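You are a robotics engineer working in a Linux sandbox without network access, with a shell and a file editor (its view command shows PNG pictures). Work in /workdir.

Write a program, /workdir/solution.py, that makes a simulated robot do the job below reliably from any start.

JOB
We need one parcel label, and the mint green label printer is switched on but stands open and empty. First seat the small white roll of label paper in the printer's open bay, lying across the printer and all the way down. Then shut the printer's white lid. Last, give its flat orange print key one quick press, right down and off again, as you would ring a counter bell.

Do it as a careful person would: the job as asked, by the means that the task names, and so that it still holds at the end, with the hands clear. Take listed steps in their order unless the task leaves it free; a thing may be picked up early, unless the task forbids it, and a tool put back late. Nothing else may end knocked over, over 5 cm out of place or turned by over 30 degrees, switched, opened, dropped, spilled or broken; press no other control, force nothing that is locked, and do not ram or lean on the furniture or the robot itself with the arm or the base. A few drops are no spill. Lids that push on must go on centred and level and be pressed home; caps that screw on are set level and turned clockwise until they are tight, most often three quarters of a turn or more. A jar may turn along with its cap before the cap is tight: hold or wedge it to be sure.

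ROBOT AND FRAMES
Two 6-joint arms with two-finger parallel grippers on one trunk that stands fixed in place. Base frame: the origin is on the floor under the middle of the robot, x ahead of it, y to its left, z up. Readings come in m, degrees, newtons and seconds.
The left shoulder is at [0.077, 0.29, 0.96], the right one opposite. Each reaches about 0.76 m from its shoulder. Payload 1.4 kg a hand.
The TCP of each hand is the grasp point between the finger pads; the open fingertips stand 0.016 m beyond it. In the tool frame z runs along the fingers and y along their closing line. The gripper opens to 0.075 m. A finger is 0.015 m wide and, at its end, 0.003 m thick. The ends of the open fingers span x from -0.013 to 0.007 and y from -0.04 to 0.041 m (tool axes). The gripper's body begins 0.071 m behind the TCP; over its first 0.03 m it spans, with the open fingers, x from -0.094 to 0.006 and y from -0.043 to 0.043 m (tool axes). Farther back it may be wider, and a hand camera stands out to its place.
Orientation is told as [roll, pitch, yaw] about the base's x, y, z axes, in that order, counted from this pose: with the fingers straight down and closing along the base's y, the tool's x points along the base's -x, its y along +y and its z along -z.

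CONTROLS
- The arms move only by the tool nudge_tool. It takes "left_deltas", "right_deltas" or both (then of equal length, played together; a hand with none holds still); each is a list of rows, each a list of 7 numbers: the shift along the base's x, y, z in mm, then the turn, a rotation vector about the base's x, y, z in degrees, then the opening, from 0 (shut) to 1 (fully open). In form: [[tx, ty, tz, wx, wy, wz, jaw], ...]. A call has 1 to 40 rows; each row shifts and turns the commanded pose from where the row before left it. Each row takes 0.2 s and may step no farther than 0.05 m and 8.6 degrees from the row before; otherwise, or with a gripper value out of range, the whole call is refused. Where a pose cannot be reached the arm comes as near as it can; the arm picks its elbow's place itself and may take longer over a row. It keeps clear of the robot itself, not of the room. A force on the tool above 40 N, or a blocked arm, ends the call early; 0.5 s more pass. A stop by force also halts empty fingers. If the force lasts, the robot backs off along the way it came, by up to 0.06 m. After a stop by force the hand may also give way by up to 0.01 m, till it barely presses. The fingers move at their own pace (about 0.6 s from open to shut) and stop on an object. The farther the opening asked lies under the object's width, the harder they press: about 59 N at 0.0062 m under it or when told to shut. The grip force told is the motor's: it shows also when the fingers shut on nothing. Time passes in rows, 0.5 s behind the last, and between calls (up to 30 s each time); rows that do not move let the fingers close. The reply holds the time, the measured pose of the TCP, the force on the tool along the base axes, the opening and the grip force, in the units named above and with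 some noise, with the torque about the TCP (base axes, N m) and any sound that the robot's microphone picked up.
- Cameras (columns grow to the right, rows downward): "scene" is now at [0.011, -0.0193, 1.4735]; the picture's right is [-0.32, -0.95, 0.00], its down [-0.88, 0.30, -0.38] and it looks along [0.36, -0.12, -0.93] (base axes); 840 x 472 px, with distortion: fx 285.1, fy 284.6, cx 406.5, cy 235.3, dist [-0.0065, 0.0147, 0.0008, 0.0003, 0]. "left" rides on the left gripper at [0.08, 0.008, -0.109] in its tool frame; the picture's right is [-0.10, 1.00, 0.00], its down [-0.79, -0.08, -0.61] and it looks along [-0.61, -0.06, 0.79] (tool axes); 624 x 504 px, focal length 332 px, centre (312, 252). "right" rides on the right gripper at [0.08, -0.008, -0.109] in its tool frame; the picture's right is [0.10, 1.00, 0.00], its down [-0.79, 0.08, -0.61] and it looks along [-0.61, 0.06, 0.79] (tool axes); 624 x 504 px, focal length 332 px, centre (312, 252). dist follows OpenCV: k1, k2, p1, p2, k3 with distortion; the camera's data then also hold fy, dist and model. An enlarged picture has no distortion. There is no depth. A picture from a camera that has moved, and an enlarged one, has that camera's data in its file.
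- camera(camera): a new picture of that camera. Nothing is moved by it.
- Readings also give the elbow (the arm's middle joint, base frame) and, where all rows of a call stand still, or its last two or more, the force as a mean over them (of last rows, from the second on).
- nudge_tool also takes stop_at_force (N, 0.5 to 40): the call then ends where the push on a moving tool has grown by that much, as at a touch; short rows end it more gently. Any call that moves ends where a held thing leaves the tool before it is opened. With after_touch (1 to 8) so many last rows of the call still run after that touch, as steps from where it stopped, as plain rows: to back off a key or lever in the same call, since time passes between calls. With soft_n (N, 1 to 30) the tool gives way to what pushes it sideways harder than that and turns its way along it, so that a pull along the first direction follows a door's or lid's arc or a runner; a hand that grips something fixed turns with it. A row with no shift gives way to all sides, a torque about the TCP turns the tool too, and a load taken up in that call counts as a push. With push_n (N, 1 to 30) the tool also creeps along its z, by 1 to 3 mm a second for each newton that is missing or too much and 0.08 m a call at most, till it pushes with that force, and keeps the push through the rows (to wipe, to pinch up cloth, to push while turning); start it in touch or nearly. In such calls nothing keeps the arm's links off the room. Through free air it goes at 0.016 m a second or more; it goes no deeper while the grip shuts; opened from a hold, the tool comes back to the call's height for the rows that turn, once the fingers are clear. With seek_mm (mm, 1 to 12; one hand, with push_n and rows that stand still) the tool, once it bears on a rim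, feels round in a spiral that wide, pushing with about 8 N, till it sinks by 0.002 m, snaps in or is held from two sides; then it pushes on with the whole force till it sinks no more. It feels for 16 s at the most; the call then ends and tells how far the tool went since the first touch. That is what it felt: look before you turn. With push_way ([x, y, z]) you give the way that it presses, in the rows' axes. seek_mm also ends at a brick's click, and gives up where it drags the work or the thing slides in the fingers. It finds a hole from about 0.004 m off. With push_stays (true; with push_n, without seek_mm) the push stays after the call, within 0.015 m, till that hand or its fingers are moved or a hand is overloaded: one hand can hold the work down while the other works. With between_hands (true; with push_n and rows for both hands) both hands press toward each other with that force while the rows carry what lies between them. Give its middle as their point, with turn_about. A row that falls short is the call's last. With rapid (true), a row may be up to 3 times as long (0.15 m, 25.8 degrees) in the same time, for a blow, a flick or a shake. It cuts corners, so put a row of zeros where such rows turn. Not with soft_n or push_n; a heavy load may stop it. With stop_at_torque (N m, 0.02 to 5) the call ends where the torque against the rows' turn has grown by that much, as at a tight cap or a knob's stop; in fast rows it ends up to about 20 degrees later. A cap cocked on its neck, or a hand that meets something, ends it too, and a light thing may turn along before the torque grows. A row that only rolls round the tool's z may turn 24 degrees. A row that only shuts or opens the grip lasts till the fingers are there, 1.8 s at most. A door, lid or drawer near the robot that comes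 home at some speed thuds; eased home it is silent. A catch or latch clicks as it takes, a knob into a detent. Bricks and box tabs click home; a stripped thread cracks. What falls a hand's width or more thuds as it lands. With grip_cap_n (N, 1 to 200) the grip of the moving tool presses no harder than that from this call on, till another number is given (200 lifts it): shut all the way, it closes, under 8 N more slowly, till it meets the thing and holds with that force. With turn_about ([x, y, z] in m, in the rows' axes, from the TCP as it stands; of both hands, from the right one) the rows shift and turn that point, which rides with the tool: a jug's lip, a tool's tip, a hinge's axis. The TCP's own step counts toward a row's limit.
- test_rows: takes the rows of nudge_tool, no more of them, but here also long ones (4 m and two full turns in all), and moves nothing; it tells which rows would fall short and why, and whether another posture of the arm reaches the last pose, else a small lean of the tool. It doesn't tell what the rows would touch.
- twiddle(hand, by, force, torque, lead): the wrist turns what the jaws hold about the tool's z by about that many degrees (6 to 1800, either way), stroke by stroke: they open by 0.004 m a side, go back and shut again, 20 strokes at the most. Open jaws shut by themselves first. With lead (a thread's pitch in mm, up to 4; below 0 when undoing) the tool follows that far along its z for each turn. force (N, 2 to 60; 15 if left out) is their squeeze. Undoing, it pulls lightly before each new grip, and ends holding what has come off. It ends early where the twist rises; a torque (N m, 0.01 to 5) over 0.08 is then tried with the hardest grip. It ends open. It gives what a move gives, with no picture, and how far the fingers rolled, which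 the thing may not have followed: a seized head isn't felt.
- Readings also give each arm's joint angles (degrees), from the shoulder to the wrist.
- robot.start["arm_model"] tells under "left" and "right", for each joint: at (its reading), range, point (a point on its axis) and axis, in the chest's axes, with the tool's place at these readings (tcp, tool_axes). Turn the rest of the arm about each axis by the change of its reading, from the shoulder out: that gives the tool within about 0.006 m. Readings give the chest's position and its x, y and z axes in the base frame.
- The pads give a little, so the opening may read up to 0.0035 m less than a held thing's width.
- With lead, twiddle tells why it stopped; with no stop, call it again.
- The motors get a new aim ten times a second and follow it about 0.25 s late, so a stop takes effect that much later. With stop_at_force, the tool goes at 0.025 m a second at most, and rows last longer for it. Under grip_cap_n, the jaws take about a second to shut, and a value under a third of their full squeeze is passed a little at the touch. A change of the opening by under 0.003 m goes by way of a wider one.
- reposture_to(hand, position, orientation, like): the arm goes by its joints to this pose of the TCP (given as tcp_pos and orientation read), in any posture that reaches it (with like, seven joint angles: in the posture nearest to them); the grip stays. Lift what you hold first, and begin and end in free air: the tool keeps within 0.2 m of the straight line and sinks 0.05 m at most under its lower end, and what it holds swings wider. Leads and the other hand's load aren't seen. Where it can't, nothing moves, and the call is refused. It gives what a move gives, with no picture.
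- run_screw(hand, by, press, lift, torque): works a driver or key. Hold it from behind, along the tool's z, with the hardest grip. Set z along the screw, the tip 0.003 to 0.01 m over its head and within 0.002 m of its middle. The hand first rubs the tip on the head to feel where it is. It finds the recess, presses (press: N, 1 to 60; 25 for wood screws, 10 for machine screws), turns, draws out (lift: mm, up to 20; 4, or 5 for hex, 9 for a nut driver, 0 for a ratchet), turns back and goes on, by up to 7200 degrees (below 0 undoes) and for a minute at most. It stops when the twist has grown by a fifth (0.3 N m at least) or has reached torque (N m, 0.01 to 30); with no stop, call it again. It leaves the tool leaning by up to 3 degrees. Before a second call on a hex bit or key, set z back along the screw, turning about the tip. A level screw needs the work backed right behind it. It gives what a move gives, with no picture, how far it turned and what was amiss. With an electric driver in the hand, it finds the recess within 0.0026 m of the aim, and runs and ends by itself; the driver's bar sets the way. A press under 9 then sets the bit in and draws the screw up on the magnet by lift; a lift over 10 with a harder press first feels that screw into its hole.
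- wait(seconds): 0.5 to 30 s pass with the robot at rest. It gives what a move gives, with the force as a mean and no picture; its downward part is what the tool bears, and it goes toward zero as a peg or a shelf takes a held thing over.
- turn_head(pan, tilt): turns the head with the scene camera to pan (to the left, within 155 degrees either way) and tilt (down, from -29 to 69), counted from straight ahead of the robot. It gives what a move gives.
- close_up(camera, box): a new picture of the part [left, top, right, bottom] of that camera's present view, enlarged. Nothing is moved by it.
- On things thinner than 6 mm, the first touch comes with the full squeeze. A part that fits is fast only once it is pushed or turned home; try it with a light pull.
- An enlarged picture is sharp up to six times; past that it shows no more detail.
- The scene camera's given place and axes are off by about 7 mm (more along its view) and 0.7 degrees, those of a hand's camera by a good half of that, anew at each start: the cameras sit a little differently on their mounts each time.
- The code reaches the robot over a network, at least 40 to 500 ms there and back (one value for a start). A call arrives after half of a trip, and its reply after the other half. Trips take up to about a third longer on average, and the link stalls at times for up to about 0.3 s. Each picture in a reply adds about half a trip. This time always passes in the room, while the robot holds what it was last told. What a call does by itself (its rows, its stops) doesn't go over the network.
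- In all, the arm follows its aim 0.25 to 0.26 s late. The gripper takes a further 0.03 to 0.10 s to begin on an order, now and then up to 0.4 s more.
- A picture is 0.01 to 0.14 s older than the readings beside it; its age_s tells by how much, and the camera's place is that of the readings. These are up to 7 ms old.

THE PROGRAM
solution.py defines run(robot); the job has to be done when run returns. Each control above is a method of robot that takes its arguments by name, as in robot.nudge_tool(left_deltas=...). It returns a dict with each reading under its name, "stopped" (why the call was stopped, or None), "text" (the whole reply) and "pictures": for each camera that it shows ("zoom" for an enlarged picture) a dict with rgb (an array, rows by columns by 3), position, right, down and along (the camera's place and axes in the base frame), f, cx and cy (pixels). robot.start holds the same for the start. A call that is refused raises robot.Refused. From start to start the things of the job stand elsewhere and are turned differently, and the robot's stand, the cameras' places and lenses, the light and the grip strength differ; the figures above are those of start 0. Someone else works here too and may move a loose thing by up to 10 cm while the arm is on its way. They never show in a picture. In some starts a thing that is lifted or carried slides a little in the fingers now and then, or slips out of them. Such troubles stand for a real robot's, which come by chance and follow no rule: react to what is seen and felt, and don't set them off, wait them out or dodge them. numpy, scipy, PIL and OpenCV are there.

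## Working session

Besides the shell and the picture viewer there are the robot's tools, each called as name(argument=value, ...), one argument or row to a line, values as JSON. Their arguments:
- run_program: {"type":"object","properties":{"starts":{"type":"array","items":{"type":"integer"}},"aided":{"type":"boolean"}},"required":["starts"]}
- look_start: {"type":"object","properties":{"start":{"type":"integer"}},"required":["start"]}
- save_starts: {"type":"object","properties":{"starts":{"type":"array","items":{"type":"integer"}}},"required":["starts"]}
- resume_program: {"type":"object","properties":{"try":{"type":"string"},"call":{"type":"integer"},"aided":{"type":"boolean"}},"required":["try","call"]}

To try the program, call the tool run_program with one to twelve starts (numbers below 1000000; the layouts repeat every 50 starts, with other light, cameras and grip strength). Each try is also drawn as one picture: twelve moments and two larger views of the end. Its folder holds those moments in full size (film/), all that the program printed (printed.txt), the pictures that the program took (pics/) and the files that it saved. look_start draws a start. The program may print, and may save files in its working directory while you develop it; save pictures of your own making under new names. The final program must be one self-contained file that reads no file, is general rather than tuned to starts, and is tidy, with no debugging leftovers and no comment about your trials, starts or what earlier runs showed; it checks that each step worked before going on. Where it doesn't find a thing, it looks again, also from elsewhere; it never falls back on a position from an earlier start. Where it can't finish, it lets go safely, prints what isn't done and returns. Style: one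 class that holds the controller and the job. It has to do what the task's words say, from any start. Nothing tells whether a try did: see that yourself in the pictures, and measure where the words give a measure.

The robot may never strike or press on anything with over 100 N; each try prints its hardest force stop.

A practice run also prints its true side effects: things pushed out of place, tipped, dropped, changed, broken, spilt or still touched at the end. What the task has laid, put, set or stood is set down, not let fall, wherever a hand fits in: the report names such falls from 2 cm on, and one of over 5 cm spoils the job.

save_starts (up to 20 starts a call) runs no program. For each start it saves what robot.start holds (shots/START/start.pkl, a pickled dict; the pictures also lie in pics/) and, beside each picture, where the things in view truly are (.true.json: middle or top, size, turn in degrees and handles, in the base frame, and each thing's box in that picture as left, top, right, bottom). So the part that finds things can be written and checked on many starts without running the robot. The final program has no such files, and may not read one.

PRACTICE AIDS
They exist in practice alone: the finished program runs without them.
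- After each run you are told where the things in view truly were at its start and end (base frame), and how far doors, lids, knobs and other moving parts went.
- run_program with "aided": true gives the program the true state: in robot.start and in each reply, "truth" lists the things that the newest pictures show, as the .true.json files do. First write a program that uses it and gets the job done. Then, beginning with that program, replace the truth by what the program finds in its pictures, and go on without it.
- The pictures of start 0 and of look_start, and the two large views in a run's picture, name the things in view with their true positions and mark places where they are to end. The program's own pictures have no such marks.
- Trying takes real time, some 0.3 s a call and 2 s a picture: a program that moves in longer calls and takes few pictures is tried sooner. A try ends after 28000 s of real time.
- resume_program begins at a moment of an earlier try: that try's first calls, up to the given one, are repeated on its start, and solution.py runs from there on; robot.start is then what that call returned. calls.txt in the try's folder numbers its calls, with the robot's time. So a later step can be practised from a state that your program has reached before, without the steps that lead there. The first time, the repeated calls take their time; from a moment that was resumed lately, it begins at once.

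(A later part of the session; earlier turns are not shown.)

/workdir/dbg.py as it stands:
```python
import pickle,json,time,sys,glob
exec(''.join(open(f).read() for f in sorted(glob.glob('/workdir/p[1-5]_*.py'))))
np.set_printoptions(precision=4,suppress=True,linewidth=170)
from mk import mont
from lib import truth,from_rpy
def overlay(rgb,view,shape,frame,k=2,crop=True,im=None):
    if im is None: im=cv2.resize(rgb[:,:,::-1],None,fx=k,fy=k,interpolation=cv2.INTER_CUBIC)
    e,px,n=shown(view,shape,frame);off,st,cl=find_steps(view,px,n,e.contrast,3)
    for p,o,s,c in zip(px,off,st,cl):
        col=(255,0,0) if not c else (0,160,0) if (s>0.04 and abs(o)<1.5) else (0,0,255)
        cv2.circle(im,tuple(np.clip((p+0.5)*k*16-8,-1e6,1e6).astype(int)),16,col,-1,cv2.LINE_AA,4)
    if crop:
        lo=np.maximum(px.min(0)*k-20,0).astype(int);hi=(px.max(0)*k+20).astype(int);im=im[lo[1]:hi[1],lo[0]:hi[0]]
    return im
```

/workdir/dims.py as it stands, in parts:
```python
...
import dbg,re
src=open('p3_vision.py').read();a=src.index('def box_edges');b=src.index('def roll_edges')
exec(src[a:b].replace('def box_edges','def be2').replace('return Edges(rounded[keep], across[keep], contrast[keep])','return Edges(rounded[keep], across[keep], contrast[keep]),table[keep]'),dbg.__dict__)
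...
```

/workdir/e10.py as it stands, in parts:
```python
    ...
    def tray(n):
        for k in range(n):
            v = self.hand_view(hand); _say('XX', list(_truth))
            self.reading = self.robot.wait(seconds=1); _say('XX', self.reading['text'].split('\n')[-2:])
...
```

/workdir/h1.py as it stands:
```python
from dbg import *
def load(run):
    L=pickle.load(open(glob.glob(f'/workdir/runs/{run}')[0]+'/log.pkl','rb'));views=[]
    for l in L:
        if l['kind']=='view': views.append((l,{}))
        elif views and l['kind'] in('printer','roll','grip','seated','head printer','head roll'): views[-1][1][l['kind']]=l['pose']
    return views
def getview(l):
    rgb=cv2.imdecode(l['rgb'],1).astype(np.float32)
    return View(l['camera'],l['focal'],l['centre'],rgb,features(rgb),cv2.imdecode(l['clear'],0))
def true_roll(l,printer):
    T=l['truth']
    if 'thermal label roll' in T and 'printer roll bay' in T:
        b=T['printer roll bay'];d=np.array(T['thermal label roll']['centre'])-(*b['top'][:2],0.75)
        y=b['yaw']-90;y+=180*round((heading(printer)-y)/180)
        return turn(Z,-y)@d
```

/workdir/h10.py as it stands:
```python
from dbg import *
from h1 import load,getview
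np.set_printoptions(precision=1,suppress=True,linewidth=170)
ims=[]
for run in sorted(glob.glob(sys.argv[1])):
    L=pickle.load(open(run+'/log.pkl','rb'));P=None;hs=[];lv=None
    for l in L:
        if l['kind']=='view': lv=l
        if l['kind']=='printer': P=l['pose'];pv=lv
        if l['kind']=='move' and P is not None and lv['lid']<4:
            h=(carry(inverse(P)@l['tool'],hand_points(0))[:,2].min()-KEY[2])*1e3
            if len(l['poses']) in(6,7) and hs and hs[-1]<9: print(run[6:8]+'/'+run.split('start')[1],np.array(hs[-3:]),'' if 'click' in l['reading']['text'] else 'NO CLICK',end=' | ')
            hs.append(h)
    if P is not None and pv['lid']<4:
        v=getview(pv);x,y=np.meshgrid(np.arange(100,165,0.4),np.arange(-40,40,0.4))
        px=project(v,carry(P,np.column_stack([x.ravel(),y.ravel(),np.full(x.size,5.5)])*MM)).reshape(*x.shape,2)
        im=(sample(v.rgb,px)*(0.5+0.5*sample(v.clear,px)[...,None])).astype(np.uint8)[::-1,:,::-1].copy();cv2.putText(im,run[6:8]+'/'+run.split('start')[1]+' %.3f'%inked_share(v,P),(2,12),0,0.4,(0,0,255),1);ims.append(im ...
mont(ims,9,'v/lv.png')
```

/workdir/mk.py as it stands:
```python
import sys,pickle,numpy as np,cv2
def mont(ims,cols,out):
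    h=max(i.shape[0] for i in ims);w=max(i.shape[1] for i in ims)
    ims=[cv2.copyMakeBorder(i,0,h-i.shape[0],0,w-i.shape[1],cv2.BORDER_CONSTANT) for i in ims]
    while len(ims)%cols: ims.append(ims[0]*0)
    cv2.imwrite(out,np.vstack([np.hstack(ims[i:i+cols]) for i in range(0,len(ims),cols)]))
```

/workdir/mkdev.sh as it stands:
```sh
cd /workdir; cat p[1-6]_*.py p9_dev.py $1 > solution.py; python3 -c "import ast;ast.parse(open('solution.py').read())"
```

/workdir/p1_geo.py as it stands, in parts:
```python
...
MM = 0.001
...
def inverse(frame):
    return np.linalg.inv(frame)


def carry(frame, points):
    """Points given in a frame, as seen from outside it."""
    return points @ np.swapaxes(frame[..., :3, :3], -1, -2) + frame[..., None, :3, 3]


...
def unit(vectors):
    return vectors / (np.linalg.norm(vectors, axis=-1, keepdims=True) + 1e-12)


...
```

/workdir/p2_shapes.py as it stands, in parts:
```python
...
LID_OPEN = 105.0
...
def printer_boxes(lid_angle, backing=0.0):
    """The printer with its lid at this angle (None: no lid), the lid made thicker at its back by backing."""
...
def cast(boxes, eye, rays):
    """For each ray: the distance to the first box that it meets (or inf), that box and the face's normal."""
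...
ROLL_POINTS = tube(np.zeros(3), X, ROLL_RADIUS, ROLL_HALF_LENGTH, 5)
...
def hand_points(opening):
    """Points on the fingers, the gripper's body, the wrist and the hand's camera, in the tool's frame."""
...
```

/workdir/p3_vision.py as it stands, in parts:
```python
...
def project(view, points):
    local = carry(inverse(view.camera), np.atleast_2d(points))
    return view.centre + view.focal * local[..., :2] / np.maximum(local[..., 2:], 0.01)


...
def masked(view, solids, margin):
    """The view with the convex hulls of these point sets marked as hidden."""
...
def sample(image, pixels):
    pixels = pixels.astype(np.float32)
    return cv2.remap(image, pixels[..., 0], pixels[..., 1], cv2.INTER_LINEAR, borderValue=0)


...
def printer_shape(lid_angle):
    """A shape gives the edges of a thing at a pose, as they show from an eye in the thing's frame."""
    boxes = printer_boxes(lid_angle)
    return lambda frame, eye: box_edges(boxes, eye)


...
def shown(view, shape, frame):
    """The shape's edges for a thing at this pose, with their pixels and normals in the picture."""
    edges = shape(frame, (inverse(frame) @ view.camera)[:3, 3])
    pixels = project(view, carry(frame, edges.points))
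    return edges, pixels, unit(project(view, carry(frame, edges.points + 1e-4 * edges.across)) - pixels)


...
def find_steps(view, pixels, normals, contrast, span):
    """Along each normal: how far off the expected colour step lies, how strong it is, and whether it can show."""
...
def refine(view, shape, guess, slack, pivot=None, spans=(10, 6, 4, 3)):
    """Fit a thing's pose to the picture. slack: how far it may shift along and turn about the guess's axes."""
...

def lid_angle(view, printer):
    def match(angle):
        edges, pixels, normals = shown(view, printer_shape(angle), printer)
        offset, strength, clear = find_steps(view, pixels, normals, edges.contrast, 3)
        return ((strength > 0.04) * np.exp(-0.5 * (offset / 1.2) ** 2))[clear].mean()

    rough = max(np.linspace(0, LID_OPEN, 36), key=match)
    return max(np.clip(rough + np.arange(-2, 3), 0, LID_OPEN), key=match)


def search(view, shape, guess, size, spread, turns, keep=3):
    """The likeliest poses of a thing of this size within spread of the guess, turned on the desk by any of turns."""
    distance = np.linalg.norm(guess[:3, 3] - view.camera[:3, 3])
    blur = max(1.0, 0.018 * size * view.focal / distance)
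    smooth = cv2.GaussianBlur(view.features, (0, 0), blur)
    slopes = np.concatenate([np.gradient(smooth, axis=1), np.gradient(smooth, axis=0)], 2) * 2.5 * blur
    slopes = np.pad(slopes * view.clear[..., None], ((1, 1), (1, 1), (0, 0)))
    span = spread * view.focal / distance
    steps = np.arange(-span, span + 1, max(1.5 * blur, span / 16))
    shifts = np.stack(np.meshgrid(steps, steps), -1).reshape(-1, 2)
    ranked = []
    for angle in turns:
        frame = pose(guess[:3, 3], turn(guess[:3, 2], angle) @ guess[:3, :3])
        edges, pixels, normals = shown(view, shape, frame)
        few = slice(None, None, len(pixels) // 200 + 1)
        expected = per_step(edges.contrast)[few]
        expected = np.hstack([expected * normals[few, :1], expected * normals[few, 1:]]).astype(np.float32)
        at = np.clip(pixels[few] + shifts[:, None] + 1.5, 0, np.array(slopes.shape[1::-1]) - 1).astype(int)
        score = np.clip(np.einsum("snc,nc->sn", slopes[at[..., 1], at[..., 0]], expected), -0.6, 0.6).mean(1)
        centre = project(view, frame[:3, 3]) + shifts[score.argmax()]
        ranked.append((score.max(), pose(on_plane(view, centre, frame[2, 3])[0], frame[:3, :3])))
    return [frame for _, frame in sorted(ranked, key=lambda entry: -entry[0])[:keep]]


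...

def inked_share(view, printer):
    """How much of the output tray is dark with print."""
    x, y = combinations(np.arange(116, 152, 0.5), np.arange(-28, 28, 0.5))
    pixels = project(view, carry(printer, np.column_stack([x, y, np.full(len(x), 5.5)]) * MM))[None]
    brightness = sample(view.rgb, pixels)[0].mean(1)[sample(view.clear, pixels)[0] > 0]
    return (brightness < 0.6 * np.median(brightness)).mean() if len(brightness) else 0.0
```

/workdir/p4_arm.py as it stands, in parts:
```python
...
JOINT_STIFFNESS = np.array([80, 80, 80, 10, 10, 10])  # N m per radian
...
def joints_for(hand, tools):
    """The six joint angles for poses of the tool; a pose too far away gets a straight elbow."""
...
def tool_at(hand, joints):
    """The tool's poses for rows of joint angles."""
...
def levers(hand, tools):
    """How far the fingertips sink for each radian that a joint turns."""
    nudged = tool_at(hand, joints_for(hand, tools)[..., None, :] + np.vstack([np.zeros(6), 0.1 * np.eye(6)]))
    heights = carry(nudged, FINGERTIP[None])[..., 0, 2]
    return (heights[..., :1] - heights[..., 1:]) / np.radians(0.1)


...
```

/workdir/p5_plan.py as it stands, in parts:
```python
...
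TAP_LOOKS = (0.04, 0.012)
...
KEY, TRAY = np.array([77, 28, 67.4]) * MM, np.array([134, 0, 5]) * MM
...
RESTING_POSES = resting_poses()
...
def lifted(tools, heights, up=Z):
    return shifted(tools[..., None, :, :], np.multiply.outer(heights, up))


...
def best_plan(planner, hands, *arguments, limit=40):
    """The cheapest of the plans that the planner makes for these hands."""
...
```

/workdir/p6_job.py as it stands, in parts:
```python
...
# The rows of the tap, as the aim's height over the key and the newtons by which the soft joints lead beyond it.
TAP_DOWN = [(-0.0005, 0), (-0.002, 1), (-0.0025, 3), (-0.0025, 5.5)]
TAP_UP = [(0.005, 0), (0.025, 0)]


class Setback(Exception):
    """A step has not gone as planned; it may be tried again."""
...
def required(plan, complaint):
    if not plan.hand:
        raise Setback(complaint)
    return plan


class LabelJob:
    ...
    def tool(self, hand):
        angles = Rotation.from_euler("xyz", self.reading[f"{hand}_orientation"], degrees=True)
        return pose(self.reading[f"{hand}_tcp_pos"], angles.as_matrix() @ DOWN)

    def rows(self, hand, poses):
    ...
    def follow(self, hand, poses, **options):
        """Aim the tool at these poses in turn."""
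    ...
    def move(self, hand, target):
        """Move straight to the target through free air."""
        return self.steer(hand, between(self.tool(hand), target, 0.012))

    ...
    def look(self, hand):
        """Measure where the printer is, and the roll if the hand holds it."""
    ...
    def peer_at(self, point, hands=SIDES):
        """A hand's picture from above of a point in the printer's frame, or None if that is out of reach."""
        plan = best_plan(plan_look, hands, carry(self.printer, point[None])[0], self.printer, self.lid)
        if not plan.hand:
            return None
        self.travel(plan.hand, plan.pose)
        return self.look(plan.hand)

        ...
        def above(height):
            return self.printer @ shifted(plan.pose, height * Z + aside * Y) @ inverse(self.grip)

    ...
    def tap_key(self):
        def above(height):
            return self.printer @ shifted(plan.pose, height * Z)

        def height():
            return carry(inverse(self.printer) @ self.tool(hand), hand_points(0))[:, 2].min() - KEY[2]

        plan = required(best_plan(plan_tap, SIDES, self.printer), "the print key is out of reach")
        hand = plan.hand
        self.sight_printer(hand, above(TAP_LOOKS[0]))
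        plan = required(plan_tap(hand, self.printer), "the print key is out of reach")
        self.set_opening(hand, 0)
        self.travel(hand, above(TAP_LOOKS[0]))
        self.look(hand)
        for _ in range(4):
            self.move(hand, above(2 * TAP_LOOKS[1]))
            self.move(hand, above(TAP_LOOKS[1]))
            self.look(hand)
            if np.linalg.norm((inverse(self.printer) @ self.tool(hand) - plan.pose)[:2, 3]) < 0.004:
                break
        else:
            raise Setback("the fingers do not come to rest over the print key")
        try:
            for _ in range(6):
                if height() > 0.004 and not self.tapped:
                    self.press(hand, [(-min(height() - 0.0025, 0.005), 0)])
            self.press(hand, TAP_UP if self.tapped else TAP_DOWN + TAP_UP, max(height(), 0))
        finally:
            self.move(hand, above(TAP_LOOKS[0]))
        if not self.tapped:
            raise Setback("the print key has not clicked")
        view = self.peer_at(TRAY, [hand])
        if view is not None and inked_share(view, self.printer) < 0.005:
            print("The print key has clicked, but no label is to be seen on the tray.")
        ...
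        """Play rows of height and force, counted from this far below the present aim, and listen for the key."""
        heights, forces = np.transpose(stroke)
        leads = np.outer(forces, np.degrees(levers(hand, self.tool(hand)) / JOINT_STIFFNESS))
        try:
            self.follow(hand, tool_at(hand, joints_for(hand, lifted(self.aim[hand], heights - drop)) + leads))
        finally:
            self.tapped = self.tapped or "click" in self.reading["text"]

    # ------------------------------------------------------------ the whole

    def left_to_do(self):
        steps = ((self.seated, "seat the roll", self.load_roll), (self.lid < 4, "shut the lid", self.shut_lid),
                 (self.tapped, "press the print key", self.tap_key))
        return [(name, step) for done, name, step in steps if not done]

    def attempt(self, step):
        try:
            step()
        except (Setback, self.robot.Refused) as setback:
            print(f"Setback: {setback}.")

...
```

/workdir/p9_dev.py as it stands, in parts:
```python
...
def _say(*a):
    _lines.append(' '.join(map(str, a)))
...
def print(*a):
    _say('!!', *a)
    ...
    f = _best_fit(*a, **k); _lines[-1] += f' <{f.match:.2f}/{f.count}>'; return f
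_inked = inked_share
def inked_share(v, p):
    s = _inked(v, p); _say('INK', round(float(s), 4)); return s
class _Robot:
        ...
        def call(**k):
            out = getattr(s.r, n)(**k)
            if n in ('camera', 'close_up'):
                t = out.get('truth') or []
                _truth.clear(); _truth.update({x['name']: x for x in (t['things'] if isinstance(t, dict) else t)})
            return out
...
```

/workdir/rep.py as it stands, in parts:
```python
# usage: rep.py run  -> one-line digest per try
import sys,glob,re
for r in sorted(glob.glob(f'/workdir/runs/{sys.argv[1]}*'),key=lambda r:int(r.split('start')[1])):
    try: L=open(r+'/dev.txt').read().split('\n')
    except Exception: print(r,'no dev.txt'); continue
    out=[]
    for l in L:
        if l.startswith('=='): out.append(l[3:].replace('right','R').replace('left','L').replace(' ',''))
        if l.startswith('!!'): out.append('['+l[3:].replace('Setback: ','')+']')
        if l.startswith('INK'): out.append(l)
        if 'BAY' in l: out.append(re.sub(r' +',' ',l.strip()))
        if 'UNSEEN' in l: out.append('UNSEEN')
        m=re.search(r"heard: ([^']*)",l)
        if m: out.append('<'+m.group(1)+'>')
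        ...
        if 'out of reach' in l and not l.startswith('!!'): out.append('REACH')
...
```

View /workdir/v/lv.png

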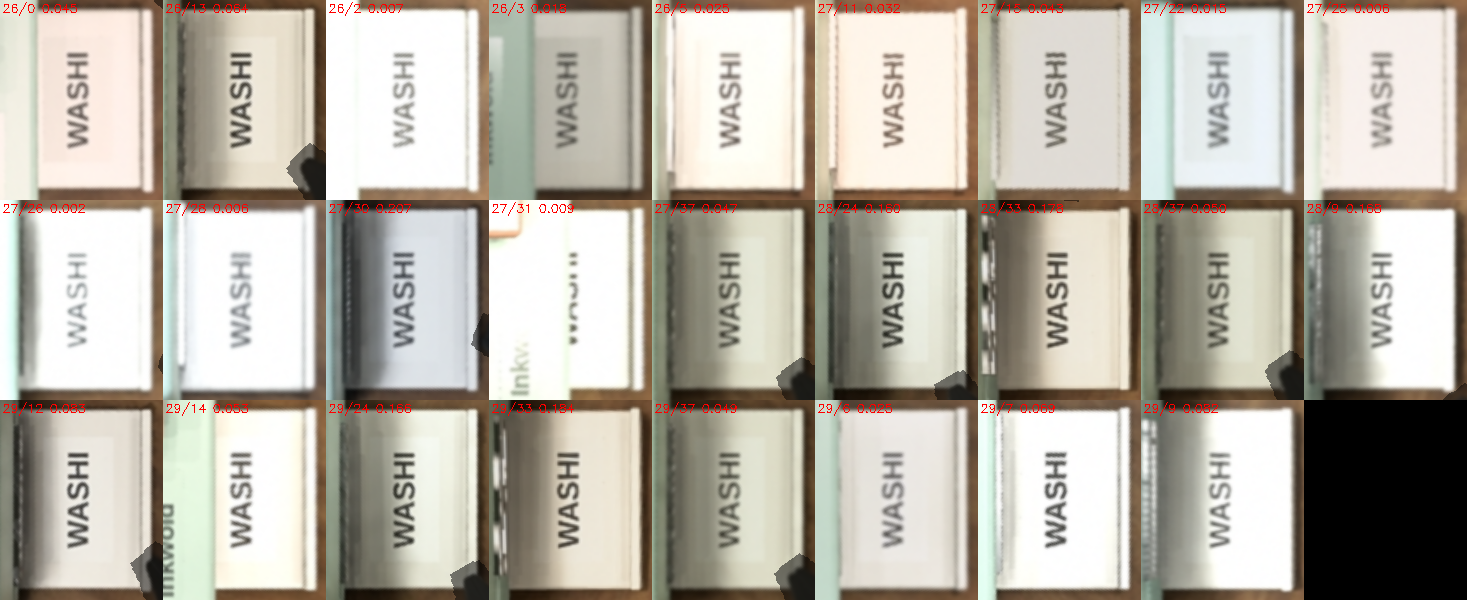

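```bash
cd /workdir && python3 - <<'EOF'
s=open('p3_vision.py').read()
old=s[s.index('def inked_share('):]
new='''def shows_label(view, printer):
    """Whether there is print on the output tray; None if too little of the tray shows to tell."""
    x, y = np.meshgrid(np.arange(122, 146, 0.5), np.arange(-26, 26, 0.5))
    points = np.column_stack([x.ravel(), y.ravel(), np.full(x.size, 5.5)]) * MM
    eye, pixels = (inverse(printer) @ view.camera)[:3, 3], project(view, carry(printer, points)).reshape(*x.shape, 2)
    unhidden = cast(printer_boxes(0), eye, unit(points - eye))[0] > np.linalg.norm(points - eye, axis=1) - 0.002
    showing = cv2.erode(sample(view.clear, pixels) * unhidden.reshape(x.shape), np.ones((9, 9), np.uint8)) > 0
    brightness = sample(view.rgb, pixels).mean(2)
    paper = cv2.morphologyEx(brightness, cv2.MORPH_CLOSE, np.ones((13, 1), np.uint8))
    if (showing & (brightness < 0.88 * paper)).sum() > 40:
        return True
    return False if showing.mean() > 0.7 else None


'''
s=s.replace(old,new)
open('p3_vision.py','w').write(s)
EOF
cat > h11.py <<'EOF'
from dbg import *
from h1 import load,getview
import inspect
src=open('p3_vision.py').read();src=src[src.index('def shows_label'):].replace('    if (showing','    return int((showing & (brightness < 0.88 * paper)).sum()),round(float(showing.mean()),1)\n    if (showing');exec(src)
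for run in sorted(glob.glob(sys.argv[1])):
    V=[(l,fs.get('printer',fs.get('head printer'))) for l,fs in load(run[5:]) if l['lid']<4 or ('head printer' in fs and l['lid']<60)]
    V=[(l,P) for l,P in V if P is not None]
    if V: print(run[6:8]+'/'+run.split('start')[1],' '.join(l['hand'][0]+'%d/%.1f'%shows_label(getview(l),P) for l,P in V))
EOF
python3 h11.py 'runs/02[6789]*'
```

```text
26/0 z0/0.0 l0/1.0 l0/1.0 l0/1.0 l765/1.0
26/13 z0/1.0 l0/1.0 l0/1.0 l0/1.0 l845/1.0
26/2 z0/0.0 l0/1.0 l0/1.0 l0/1.0 l650/1.0
26/3 z0/0.8 l0/0.7 l0/0.2 l0/0.2 l687/1.0
26/5 z0/1.0 r0/1.0 r0/0.2 r0/0.0 r711/1.0
27/11 z0/1.0 r0/1.0 r0/1.0 r0/1.0 r704/1.0
27/15 z0/0.0 l0/1.0 l0/1.0 l0/1.0 l730/1.0
27/22 z0/0.2 l0/1.0 l0/0.1 l0/0.1 l634/1.0
27/25 z0/0.0 l0/1.0 l0/1.0 l0/1.0 l588/1.0
27/26 z0/1.0 l0/0.8 l0/0.1 l0/0.0 l509/1.0
27/28 z0/0.6 r0/0.1 r0/1.0 r0/1.0 r588/1.0
27/30 z0/1.0 l0/1.0 l0/1.0 l0/1.0 l768/1.0
27/31 z0/0.0 r0/0.0 r0/1.0 r0/1.0 r0/0.4
27/37 z0/1.0 l0/1.0 l0/1.0 l0/1.0 l769/1.0
28/24 z0/1.0 r0/1.0 r0/1.0 r0/0.9 r839/1.0
28/33 z0/1.0 z0/1.0 r0/1.0 r0/1.0 r0/1.0 r819/1.0
28/37 z0/1.0 l0/0.9 l0/1.0 l0/1.0 l759/1.0
28/9 z0/1.0 r0/0.3 r0/1.0 r0/0.9 r734/1.0
29/12 z0/1.0 l0/1.0 l0/1.0 l0/1.0 l841/1.0
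29/14 z0/1.0 r0/0.7 r0/0.5 r0/0.4 r782/1.0
29/24 z0/1.0 r0/1.0 r0/1.0 r0/1.0 r824/1.0
29/33 z0/1.0 z0/1.0 r0/1.0 r0/1.0 r0/1.0 r834/1.0
29/37 z0/1.0 l0/1.0 l0/1.0 l0/1.0 z864/1.0 l766/1.0 l778/1.0 l787/1.0 l757/1.0
29/6 z0/1.0 l0/0.6 l0/0.0 l0/0.0 l716/1.0
29/7 z0/0.4 r0/1.0 r0/1.0 r0/1.0 r823/1.0
29/9 z0/1.0 r0/0.2 r0/1.0 r0/0.9 r734/1.0
```

```bash
cd /workdir && python3 - <<'EOF'
s=open('p6_job.py').read()
s=s.replace('''        def height():
            return carry(inverse(self.printer) @ self.tool(hand), hand_points(0))[:, 2].min() - KEY[2]

        plan = required(best_plan(plan_tap''','''        plan = required(best_plan(plan_tap''')
old=s[s.index('''        try:
            for _ in range(6):
                if height()'''):s.index('    # ------------------------------------------------------------ the whole')]
new='''        self.tapped = True  # the key is not pressed a second time, unless it is sure to have been missed
        self.attempt(lambda: self.strike_key(hand))
        clicked = "click" in self.reading["text"]
        self.move(hand, above(TAP_LOOKS[0]))
        label = self.see_label(hand)
        if label is False and not clicked:
            self.tapped = False
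            raise Setback("the print key has not gone down")
        if not label:
            print("The print key was pressed, but no label is to be seen on the tray.")

    def strike_key(self, hand):
        """Creep up to the key, then press it down and come off it again in one call."""
        def height():
            return max(carry(inverse(self.printer) @ self.tool(hand), hand_points(0))[:, 2].min() - KEY[2], 0)

        def play(stroke, drop=0.0):
            heights, forces = np.transpose(stroke)
            leads = np.outer(forces, np.degrees(levers(hand, self.tool(hand)) / JOINT_STIFFNESS))
            self.follow(hand, tool_at(hand, joints_for(hand, lifted(self.aim[hand], heights - drop)) + leads))

        for _ in range(4):
            if height() > TAP_START + 0.002:
                play([(max(TAP_START - height(), -0.004), 0)])
        play([(height() / 2, 0)] + TAP_STROKE, height())

    def see_label(self, hand):
        """Whether a label has come out on the tray, or None if that cannot be seen."""
        self.reading = self.robot.wait(seconds=3)
        label = shows_label(self.look(hand), self.printer)
        view = self.peer_at(TRAY) if label is None else None
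        return label if view is None else shows_label(view, self.printer)

'''
s=s.replace(old,new)
s=s.replace('''TAP_DOWN = [(-0.0005, 0), (-0.002, 1), (-0.0025, 3), (-0.0025, 5.5)]
TAP_UP = [(0.005, 0), (0.025, 0)]
''','''TAP_STROKE = [(-0.0005, 0), (-0.002, 1), (-0.0025, 3), (-0.0025, 5.5), (0.005, 0), (0.025, 0)]
TAP_START = 0.0065  # how far over the key it begins
''')
open('p6_job.py','w').write(s)
s=open('p9_dev.py').read()
s=s.replace('''_inked = inked_share
def inked_share(v, p):
    s = _inked(v, p); _say('INK', round(float(s), 4)); return s''','''_inked = shows_label
def shows_label(v, p):
    s = _inked(v, p); _say('INK', s); return s''')
open('p9_dev.py','w').write(s)
EOF
sed -i 's/%.3f.%inked_share(v,P)/%s'"'"'%shows_label(v,P)/' h10.py; sh mkdev.sh && python3 -c "import solution"
```

```text
(no output)
```

run_program(
  starts=[16,17,18,19,20,21,23,27],
  aided=true,
)

```text
start 16: the program ran to its end; ended at 212 s after 97 calls; force stops 0; side effects: none; picture: runs/030_start16/film.png
truly, at the start (base frame, m): thermal label roll middle [0.563, -0.182, 0.766], turned -177.0 degrees; printer roll bay top [0.5, -0.047, 0.762], turned -173.0 degrees; printer roll lid middle [0.507, -0.099, 0.846], turned to 105.0 degrees (shut 0.0, open 105.0); print key middle [0.462, 0.026, 0.813], slid to -0.0 (shut 0.0, open 0.002); printer power switch middle [0.504, 0.016, 0.813], slid to 0.012 (shut 0.0, open 0.012); label printer middle [0.493, 0.011, 0.779], turned -173.0 degrees
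truly, at the end (base frame, m): printer roll bay top [0.5, -0.047, 0.762], turned -173.0 degrees; printer roll lid middle [0.5, -0.048, 0.802], turned to -0.0 degrees (shut 0.0, open 105.0); print key middle [0.462, 0.026, 0.814], slid to -0.0 (shut 0.0, open 0.002)
truly, parts that move: printer roll lid turns from 0 (shut) to 105 (open) degrees: 105 at the start, -0 to 105 on the way, -0 at the end; print key slides from 0 (shut) to 2 (open) mm: -0 at the start, -0 to -0 on the way, -0 at the end; printer power switch slides from 0 (shut) to 12 (open) mm: 12 at the start, 12 to 12 on the way, 12 at the end

start 17: the program ran to its end; ended at 110 s after 59 calls; force stops 0; side effects: none; picture: runs/030_start17/film.png
truly, at the start (base frame, m): thermal label roll middle [0.502, -0.056, 0.766], turned -98.0 degrees; printer roll bay top [0.499, 0.189, 0.762], turned 19.0 degrees; printer roll lid middle [0.481, 0.239, 0.846], turned to 105.0 degrees (shut 0.0, open 105.0); print key middle [0.55, 0.126, 0.813], slid to -0.0 (shut 0.0, open 0.002); printer power switch middle [0.508, 0.127, 0.813], slid to 0.012 (shut 0.0, open 0.012); label printer middle [0.518, 0.134, 0.779], turned 19.0 degrees
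truly, at the end (base frame, m): printer roll lid middle [0.498, 0.19, 0.802], turned to -0.0 degrees (shut 0.0, open 105.0); print key middle [0.55, 0.126, 0.814], slid to -0.0 (shut 0.0, open 0.002); printer power switch middle [0.508, 0.127, 0.813], slid to 0.012 (shut 0.0, open 0.012)
truly, parts that move: printer roll lid turns from 0 (shut) to 105 (open) degrees: 105 at the start, -0 to 105 on the way, -0 at the end; print key slides from 0 (shut) to 2 (open) mm: -0 at the start, -0 to -0 on the way, -0 at the end; printer power switch slides from 0 (shut) to 12 (open) mm: 12 at the start, 12 to 12 on the way, 12 at the end

start 18: the program ran to its end; ended at 232 s after 100 calls; force stops 0; side effects: none; picture: runs/030_start18/film.png
truly, at the start (base frame, m): thermal label roll middle [0.509, -0.171, 0.766], turned 83.0 degrees; printer roll bay top [0.478, 0.083, 0.762], turned -35.0 degrees; printer roll lid middle [0.509, 0.126, 0.846], turned to 105.0 degrees (shut 0.0, open 105.0); print key middle [0.457, 0.004, 0.813], slid to -0.0 (shut 0.0, open 0.002); printer power switch middle [0.433, 0.039, 0.813], slid to 0.012 (shut 0.0, open 0.012); label printer middle [0.445, 0.035, 0.779], turned -35.0 degrees
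truly, at the end (base frame, m): thermal label roll middle [0.479, 0.084, 0.778], turned 146.0 degrees; printer roll bay top [0.478, 0.083, 0.762], turned -35.0 degrees; printer roll lid middle [0.479, 0.084, 0.802], turned to -0.0 degrees (shut 0.0, open 105.0); print key middle [0.457, 0.004, 0.814], slid to -0.0 (shut 0.0, open 0.002)
truly, parts that move: printer roll lid turns from 0 (shut) to 105 (open) degrees: 105 at the start, -0 to 105 on the way, -0 at the end; print key slides from 0 (shut) to 2 (open) mm: -0 at the start, -0 to -0 on the way, -0 at the end; printer power switch slides from 0 (shut) to 12 (open) mm: 12 at the start, 12 to 12 on the way, 12 at the end

start 19: the program ran to its end; ended at 114 s after 62 calls; force stops 0; side effects: none; picture: runs/030_start19/film.png
truly, at the start (base frame, m): thermal label roll middle [0.44, -0.199, 0.766], turned -105.0 degrees; printer roll bay top [0.462, 0.102, 0.762], turned 51.0 degrees; printer roll lid middle [0.421, 0.135, 0.846], turned to 105.0 degrees (shut 0.0, open 105.0); print key middle [0.54, 0.076, 0.813], slid to -0.0 (shut 0.0, open 0.002); printer power switch middle [0.503, 0.054, 0.813], slid to 0.012 (shut 0.0, open 0.012); label printer middle [0.508, 0.065, 0.779], turned 51.0 degrees
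truly, at the end (base frame, m): printer roll bay top [0.462, 0.102, 0.762], turned 52.0 degrees; printer roll lid middle [0.461, 0.103, 0.802], turned to -0.0 degrees (shut 0.0, open 105.0); print key middle [0.54, 0.076, 0.814], slid to -0.0 (shut 0.0, open 0.002)
truly, parts that move: printer roll lid turns from 0 (shut) to 105 (open) degrees: 105 at the start, -0 to 105 on the way, -0 at the end; print key slides from 0 (shut) to 2 (open) mm: -0 at the start, -0 to -0 on the way, -0 at the end; printer power switch slides from 0 (shut) to 12 (open) mm: 12 at the start, 12 to 12 on the way, 12 at the end; wax warmer switch slides from 0 (shut) to 12 (open) mm: 0 at the start, 0 to 0 on the way, 0 at the end

start 20: the program ran to its end; ended at 127 s after 69 calls; force stops 0; side effects: none; picture: runs/030_start20/film.png
truly, at the start (base frame, m): thermal label roll middle [0.444, -0.221, 0.766], turned 125.0 degrees; printer roll bay top [0.492, 0.144, 0.762], turned -60.0 degrees; printer roll lid middle [0.538, 0.171, 0.846], turned to 105.0 degrees (shut 0.0, open 105.0); print key middle [0.439, 0.081, 0.813], slid to -0.0 (shut 0.0, open 0.002); printer power switch middle [0.432, 0.123, 0.813], slid to 0.012 (shut 0.0, open 0.012); label printer middle [0.441, 0.115, 0.779], turned -60.0 degrees; index card middle [0.64, 0.34, 0.751], turned -87.0 degrees
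truly, at the end (base frame, m): thermal label roll middle [0.493, 0.146, 0.778], turned -60.0 degrees; printer roll bay top [0.492, 0.144, 0.762], turned -60.0 degrees; printer roll lid middle [0.538, 0.171, 0.846], turned to 105.0 degrees (shut 0.0, open 105.0); print key middle [0.439, 0.081, 0.814], slid to -0.0 (shut 0.0, open 0.002); printer power switch middle [0.432, 0.123, 0.813], slid to 0.012 (shut 0.0, open 0.012); label printer middle [0.441, 0.115, 0.779], turned -60.0 degrees
truly, parts that move: printer roll lid turns from 0 (shut) to 105 (open) degrees: 105 at the start, 105 to 105 on the way, 105 at the end; print key slides from 0 (shut) to 2 (open) mm: -0 at the start, -0 to -0 on the way, -0 at the end; printer power switch slides from 0 (shut) to 12 (open) mm: 12 at the start, 12 to 12 on the way, 12 at the end; wax warmer switch slides from 0 (shut) to 12 (open) mm: 0 at the start, 0 to 0 on the way, 0 at the end

start 21: the program ran to its end; ended at 154 s after 72 calls; force stops 0; side effects: none; picture: runs/030_start21/film.png
truly, at the start (base frame, m): thermal label roll middle [0.33, -0.219, 0.766], turned 28.0 degrees; printer roll bay top [0.468, -0.02, 0.762], turned 73.0 degrees; printer roll lid middle [0.418, -0.004, 0.846], turned to 105.0 degrees (shut 0.0, open 105.0); print key middle [0.55, -0.016, 0.813], slid to -0.0 (shut 0.0, open 0.002); printer power switch middle [0.524, -0.049, 0.813], slid to 0.012 (shut 0.0, open 0.012); label printer middle [0.524, -0.037, 0.779], turned 73.0 degrees; index card middle [0.64, 0.29, 0.751], turned -87.0 degrees
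truly, at the end (base frame, m): printer roll bay top [0.468, -0.02, 0.762], turned 73.0 degrees; printer roll lid middle [0.467, -0.019, 0.802], turned to -0.0 degrees (shut 0.0, open 105.0); print key middle [0.55, -0.016, 0.814], slid to -0.0 (shut 0.0, open 0.002)
truly, parts that move: printer roll lid turns from 0 (shut) to 105 (open) degrees: 105 at the start, -0 to 105 on the way, -0 at the end; print key slides from 0 (shut) to 2 (open) mm: -0 at the start, -0 to -0 on the way, -0 at the end; printer power switch slides from 0 (shut) to 12 (open) mm: 12 at the start, 12 to 12 on the way, 12 at the end; wax warmer switch slides from 0 (shut) to 12 (open) mm: 0 at the start, 0 to 0 on the way, 0 at the end

start 23: the program ran to its end; ended at 137 s after 61 calls; force stops 0; side effects: none; picture: runs/030_start23/film.png
truly, at the start (base frame, m): thermal label roll middle [0.447, -0.152, 0.766], turned -67.0 degrees; printer roll bay top [0.503, 0.071, 0.762], turned -67.0 degrees; printer roll lid middle [0.551, 0.092, 0.846], turned to 105.0 degrees (shut 0.0, open 105.0); print key middle [0.442, 0.016, 0.813], slid to -0.0 (shut 0.0, open 0.002); printer power switch middle [0.441, 0.058, 0.813], slid to 0.012 (shut 0.0, open 0.012); label printer middle [0.449, 0.049, 0.779], turned -67.0 degrees
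truly, at the end (base frame, m): thermal label roll middle [0.502, 0.07, 0.778], turned -68.0 degrees; printer roll bay top [0.503, 0.071, 0.762], turned -67.0 degrees; printer roll lid middle [0.504, 0.072, 0.802], turned to -0.0 degrees (shut 0.0, open 105.0); print key middle [0.442, 0.016, 0.814], slid to -0.0 (shut 0.0, open 0.002)
truly, parts that move: printer roll lid turns from 0 (shut) to 105 (open) degrees: 105 at the start, -0 to 105 on the way, -0 at the end; print key slides from 0 (shut) to 2 (open) mm: -0 at the start, -0 to -0 on the way, -0 at the end; printer power switch slides from 0 (shut) to 12 (open) mm: 12 at the start, 12 to 12 on the way, 12 at the end; wax warmer switch slides from 0 (shut) to 12 (open) mm: 0 at the start, 0 to 0 on the way, 0 at the end

start 27: the program ran to its end; ended at 158 s after 64 calls; force stops 0; side effects: none; picture: runs/030_start27/film.png
truly, at the start (base frame, m): thermal label roll middle [0.41, -0.169, 0.766], turned 17.0 degrees; printer roll bay top [0.518, 0.202, 0.762], turned -120.0 degrees; printer roll lid middle [0.564, 0.175, 0.846], turned to 105.0 degrees (shut 0.0, open 105.0); print key middle [0.437, 0.216, 0.813], slid to -0.0 (shut 0.0, open 0.002); printer power switch middle [0.47, 0.243, 0.813], slid to 0.012 (shut 0.0, open 0.012); label printer middle [0.467, 0.231, 0.779], turned -120.0 degrees
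truly, at the end (base frame, m): printer roll bay top [0.518, 0.202, 0.762], turned -120.0 degrees; printer roll lid middle [0.519, 0.201, 0.802], turned to -0.0 degrees (shut 0.0, open 105.0); print key middle [0.437, 0.216, 0.814], slid to -0.0 (shut 0.0, open 0.002); printer power switch middle [0.47, 0.243, 0.813], slid to 0.012 (shut 0.0, open 0.012); label printer middle [0.467, 0.231, 0.779], turned -120.0 degrees
truly, parts that move: printer roll lid turns from 0 (shut) to 105 (open) degrees: 105 at the start, -0 to 105 on the way, -0 at the end; print key slides from 0 (shut) to 2 (open) mm: -0 at the start, -0 to -0 on the way, -0 at the end; printer power switch slides from 0 (shut) to 12 (open) mm: 12 at the start, 12 to 12 on the way, 12 at the end; wax warmer switch slides from 0 (shut) to 12 (open) mm: 0 at the start, 0 to 0 on the way, 0 at the end
```

```bash
cd /workdir && python3 rep.py 030 | cut -c1-700; sed -n '/== shut_lid/,$p' runs/030_start20/dev.txt | cut -c1-200 | head -24; python3 h10.py 'runs/030*'
```

```text
16 t212.0 pickR15 [the roll is not where it was.] pickRends lay_downR15 pickR15 seatR BAY [-2.3 -0.3 28.6] [-0.2 0.3] True true [-2.1 -0.7 28. ] shut_lid <click> tap_key <click> INK True
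17 t109.7 pickLends seatL UNSEEN BAY [-0.1 -1.7 27.8] [-0.1 0.7] True true [-0.7 -1.9 28. ] shut_lid <click> tap_key <click> INK None peer_at INK True
18 t231.8 pickR10 [the roll is not where it was.] pickR15 lay_downL5 pickL5 seatL BAY [-0.8 0.2 28.2] [-0.4 0.1] True true [-1.4 0.2 28. ] shut_lid <click> tap_key <click> INK True
19 t114.0 pickR30 seatR BAY [-0.5 0.6 27.2] [-0.4 0.5] True true [-0.8 -0.6 28. ] shut_lid <click> tap_key <click> INK True
20 t127.2 pickR10 lay_downL0 pickL0 seatL BAY [-2.1 -0.6 28.3] [-0.2 1.1] True true [-1.9 -1.2 28. ] tap_key <click> INK False [The print key was pressed, but no label is to be seen on the tray.]
21 t154.2 pickR10 [the roll is not where it was.] pickR15 seatR BAY [-0.7 -0. 28.7] [-0.2 0.1] True true [-0.3 1. 28. ] shut_lid <click> tap_key <click> INK None peer_at INK True
23 t136.5 pickL25 seatL BAY [ 0.2 0.6 28.4] [-0.1 0.6] True true [ 1.3 0.5 28. ] shut_lid <click> tap_key <click> INK True
27 t157.6 pickL0 seatL BAY [-0. 1. 27.8] [1.3 0.8] True true [ 0.4 1.4 28. ] shut_lid <click> tap_key <click> INK True
30/16 [23.6  9.9  7.4]  | 30/17 [21.1  9.5  6.4]  | 30/18 [11.8  9.4  6.8]  | 30/19 [21.8  9.8  6.3]  | 30/20 [28.2 10.4  5.8]  | 30/21 [13.6  9.7  5. ]  | 30/23 [23.7 11.2  6.6]  | 30/27 [23.2 13.2  8.5]  | 
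```

```bash
cd /workdir && grep -n "view" runs/030_start20/dev.txt | cut -c1-170 | sed -n '1,3p;18,30p'; python3 - <<'EOF'
from dbg import *
from h1 import load,getview
V=load('030_start20')
i=[k for k,(l,f) in enumerate(V) if 'head printer' in f][-1]
l,f=V[i];v=getview(l);P=f['head printer'];rgb=v.rgb.astype(np.uint8)
ims=[rgb[:,:,::-1].copy()]+[overlay(rgb,v,printer_shape(a),P,1,False) for a in (0,105)]
mont(ims,2,'v/lv.png')
for a in (0,3,6,50,90,99,102,105):
    e,px,n=shown(v,printer_shape(a),P);o,s,c=find_steps(v,px,n,e.contrast,3)
    print(a,len(o),round(((s>0.04)*np.exp(-0.5*(o/1.2)**2))[c].mean(),3),round(((s>0.04)*np.exp(-0.5*(o/1.2)**2))[c].sum()))
EOF
```

```text
2:view 0 head 
3:view 1 zoom  <0.87/683> head printer [485.  160.  747.7] y-149.6 [0. 0.] lid 104.0
4:view 2 zoom  <0.90/103> head roll [ 440.1 -204.5  761.8] y125.9 [0.2 0. ]
57:view 17 left 0.99 printer [492.8 143.  750. ] y-153.2 [-0.6 -1.1] tip [-4.5 -6.5 55.5] <0.93/76>
62:view 18 head 
63:view 19 zoom  <0.83/655> head printer [486.1 160.3 740.5] y-149.5 [0. 0.] lid 1.0
66:view 20 right 0.99 <0.78/225> printer [489.6 151.3 747.8] y-148.7 [ 1.1 -0.7] tip [ 79.1  15.1 101.7]
69:view 21 right 0.99 printer [491.1 149.7 747.7] y-148.9 [ 0.9 -0.6] tip [ 76.1  21.2 104.8]
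72:view 22 right 0.99 printer [490.3 150.  747.3] y-148.8 [ 0.8 -0.5] tip [77.8 23.  81.1]
76:view 23 right 0.99 printer [490.3 150.5 748.2] y-148.8 [ 0.7 -0.5] tip [ 76.4  23.  107.7]
0 462 0.498 230
3 495 0.482 238
6 527 0.463 244
50 701 0.306 214
90 793 0.33 262
99 792 0.346 274
102 791 0.336 266
105 791 0.321 254
```

View /workdir/v/lv.png

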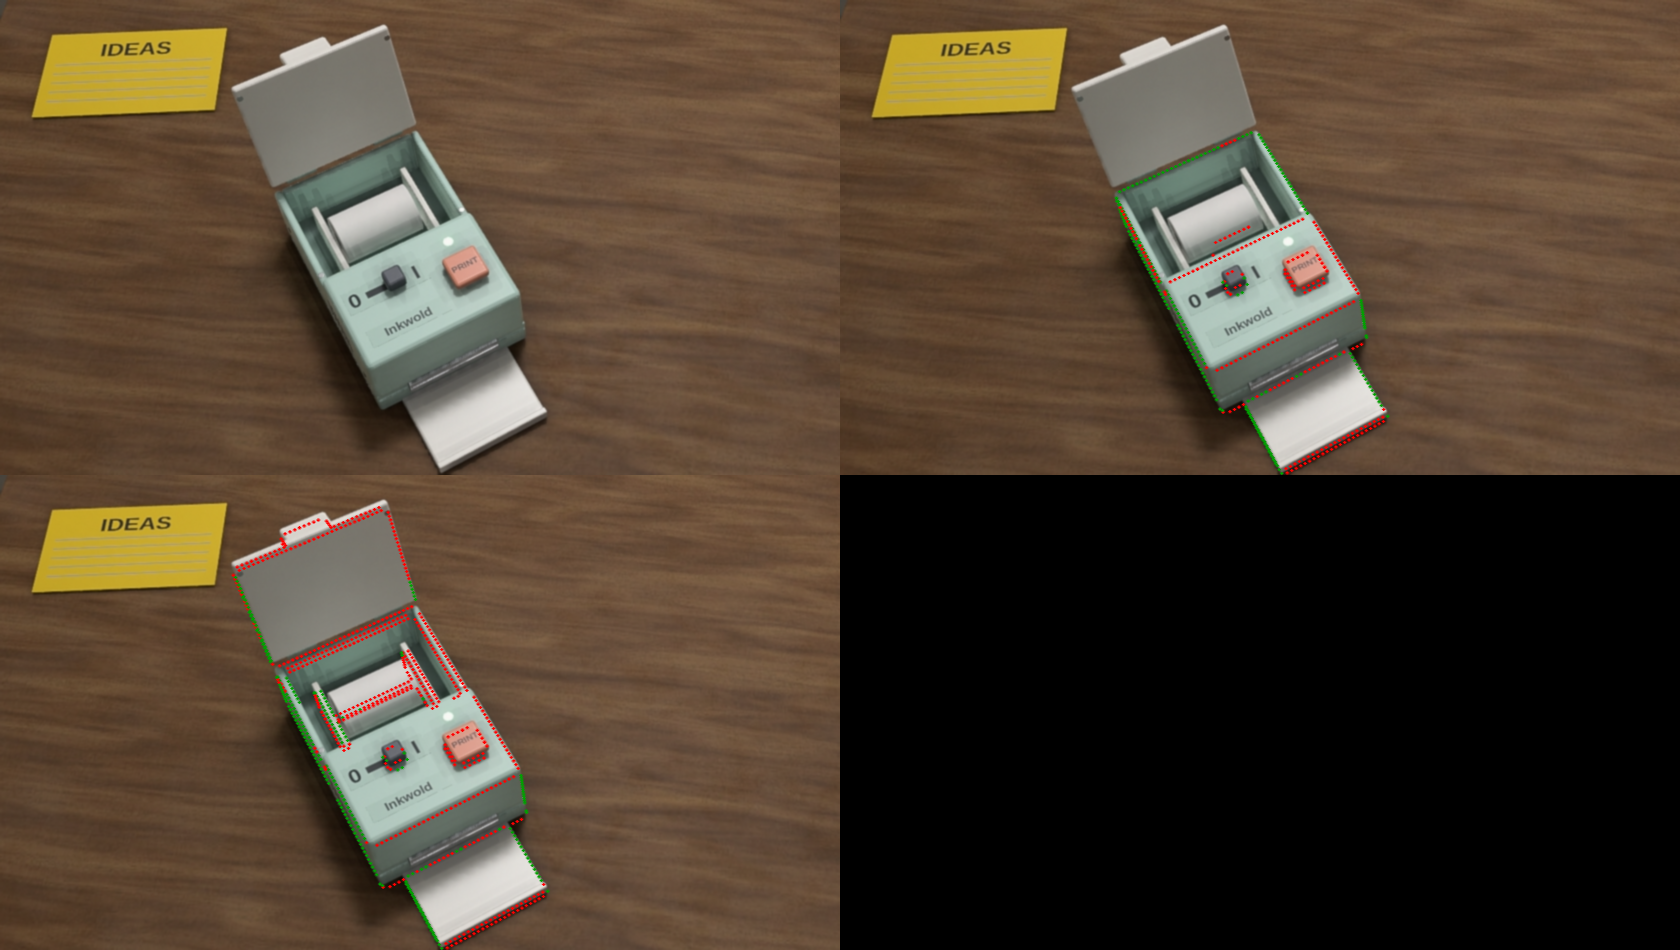

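```bash
cd /workdir && cat > h12.py <<'EOF'
from dbg import *
from h1 import load,getview
def scores(view,printer,angles):
    view=masked(view,[carry(printer@RESTING_POSES[0],ROLL_POINTS)],2) if MASK else view
    out=[]
    for a in angles:
        e,px,n=shown(view,printer_shape(a),printer);o,s,c=find_steps(view,px,n,e.contrast,3)
        out.append((((s>0.04)*np.exp(-0.5*(o/1.2)**2))[c]-0.4).sum())
    return np.array(out)
MASK=False
A=np.linspace(0,105,36);rows=[]
for run in sorted(glob.glob('runs/02[789]*')+glob.glob('runs/030*')):
    seen=set()
    for l,fs in load(run[5:]):
        if 'head printer' not in fs: continue
        T=l['truth'].get('printer roll lid')
        if T is None: continue
        true=T.get('at',T.get('angle',None))
        if true is None: print(T);sys.exit()
        R=l['truth'].get('thermal label roll');key=(round(true),R is not None and R['centre'][2]>0.772)
        if key in seen: continue
        seen.add(key)
        v=getview(l);P=refine(v,printer_shape(l['lid']),fs['head printer'],(0.02,0.02,0.012,0.7,0.7,5),spans=(14,10,6,4,3)).pose
        s=scores(v,P,A);b=A[s.argmax()];far=np.abs(A-b)>15
        rows.append((s.max()-s[far].max(),run[5:],round(true,1),round(l['lid']),b,round(s.max()),round(s[far].max()),A[far][s[far].argmax()]))
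for r in sorted(rows)[:12]: print(r[1:])
print(len(rows),'max err',max(abs(r[2]-r[4]) for r in rows))
print([r[1:] for r in rows if 1<r[2]<100])
EOF
time python3 h12.py
```

```text
{'name': 'printer roll lid', 'centre': [0.574, 0.131, 0.846], 'handles': [[0.571, 0.152, 0.874]], 'moves': 'turns', 'axis': [-0.99, -0.15, 0.0], 'pivot': [0.575, 0.122, 0.804], 'now': 105.0, 'shut_open': [0.0, 105.0]}
real	0m1.168s
user	0m0.993s
sys	0m0.115s
```

```bash
cd /workdir && sed -i "s/T.get('at',T.get('angle',None))/T['now']/" h12.py && time python3 h12.py
```

```text
('029_start33', 31.3, 42, np.float64(33.0), 185, 131, np.float64(12.0))
('030_start17', -0.0, 0, np.float64(0.0), 135, 67, np.float64(21.0))
('029_start6', -0.0, 0, np.float64(0.0), 158, 86, np.float64(21.0))
('027_start9', 105.0, 104, np.float64(105.0), 295, 222, np.float64(87.0))
('029_start14', -0.0, 0, np.float64(0.0), 160, 86, np.float64(21.0))
('028_start9', 105.0, 104, np.float64(105.0), 315, 240, np.float64(87.0))
('028_start24', 105.0, 104, np.float64(105.0), 308, 234, np.float64(87.0))
('029_start12', 105.0, 105, np.float64(105.0), 316, 241, np.float64(63.0))
('030_start16', 104.9, 105, np.float64(105.0), 233, 158, np.float64(78.0))
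('030_start16', 105.0, 105, np.float64(105.0), 286, 210, np.float64(69.0))
('029_start9', 105.0, 104, np.float64(105.0), 280, 203, np.float64(87.0))
('030_start16', -0.0, 0, np.float64(0.0), 163, 86, np.float64(21.0))
94 max err 1.6999999999999993
[('028_start33', 26.9, 42, np.float64(27.0), 220, 121, np.float64(6.0)), ('029_start33', 31.3, 42, np.float64(33.0), 185, 131, np.float64(12.0))]
real	2m1.311s
user	1m52.683s
sys	0m0.721s
```

```bash
cd /workdir && python3 - <<'EOF'
s=open('p3_vision.py').read()
old=s[s.index('def lid_angle('):s.index('def search(')]
new='''def lid_angle(view, printer):
    def score(angle):
        """Each edge that is there counts for the angle, and each that is missing against it."""
        edges, pixels, normals = shown(view, printer_shape(angle), printer)
        offset, strength, clear = find_steps(view, pixels, normals, edges.contrast, 3)
        return ((strength > 0.04) * np.exp(-0.5 * (offset / 1.2) ** 2) - 0.4)[clear].sum()

    rough = max(np.linspace(0, LID_OPEN, 36), key=score)
    return max(np.clip(rough + np.arange(-2, 3), 0, LID_OPEN), key=score)


'''
s=s.replace(old,new)
open('p3_vision.py','w').write(s)
EOF
cat > h13.py <<'EOF'
from dbg import *
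from h1 import load,getview
out=[]
for run in sorted(glob.glob('runs/02[6789]*')+glob.glob('runs/030*')):
    for l,fs in load(run[5:]):
        T=l['truth'].get('printer roll lid')
        if 'head printer' in fs and T and T['now']<5:
            v=getview(l);P=refine(v,printer_shape(l['lid']),fs['head printer'],(0.02,0.02,0.012,0.7,0.7,5),spans=(14,10,6,4,3)).pose
            out.append((round(T['now'],1),float(lid_angle(v,P))))
from collections import Counter;print(Counter(out))
EOF
python3 h13.py; grep -h "heard" runs/030*/dev.txt runs/029*/dev.txt | grep miss | cut -c1-150
```

```text
Counter({(-0.0, 0.0): 27, (-0.0, 1.0): 6, (-0.0, 2.0): 1})
  t170.5 r n21 d [ -2  85 -58] Fz 2.9 op 0.0 e 62  ['heard: click'] miss [ 0.5 -4.5  3.7]
  t67.4 l n21 d [ 27 -83 -55] Fz 3.3 op 0.0001 e 67  ['heard: click'] miss [-1.6 -0.5  6.9]
  t180.1 l n21 d [-55 -83 -45] Fz 3.9 op 0.0 e 83  ['heard: click'] miss [0.9 0.7 5.2]
  t75.0 l n21 d [ 78 -62 -48] Fz 4.7 op 0.0 e 71  ['heard: click'] miss [-0.7  1.2  6.7]
  t99.1 r n21 d [ 91 -24 -56] Fz 4.3 op 0.0 e 64  ['heard: click'] miss [-1.2  0.7  5.8]
  t94.6 l n21 d [-88 -42 -50] Fz 5.7 op 0.0 e 97  ['heard: click'] miss [0.9 0.5 7.1]
  t106.8 l n22 d [-101   65  -45] Fz 3.7 op 0.0 e 107  ['heard: click'] miss [-1.4  0.8  4.7]
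  t86.1 r n21 d [-39  89 -50] Fz 4.1 op 0.0 e 84  ['heard: click'] miss [ 0.6 -0.8  4.1]
  t110.5 r n21 d [-26  85 -57] Fz 3.0 op 0.0 e 66  ['heard: click'] miss [1.3 0.4 5.7]
  t72.5 l n21 d [-94 -22 -46] Fz 2.7 op 0.0 e 93  ['heard: click'] miss [1.2 0.5 4.8]
  t140.5 l n8 d [-15 -11 -43] Fz 2.7 op 0.0 e 65  ['heard: click'] miss [ 2.6 -0.2  9.5]
  t137.4 r n21 d [-80  69 -39] Fz 2.0 op 0.0 e 78  ['heard: click'] miss [3.3 1.7 6.2]
  t89.5 l n21 d [ 17 -96 -51] Fz 3.1 op 0.0 e 56  ['heard: click'] miss [-0.1  1.1  5.3]
  t96.8 l n21 d [ 53 -80 -53] Fz 4.5 op 0.0 e 66  ['heard: click'] miss [1.9 1.3 4.9]
  t85.6 l n22 d [-102  -15  -49] Fz 4.5 op 0.0 e 88  ['heard: click'] miss [ 3.2 -0.5  6.9]
```

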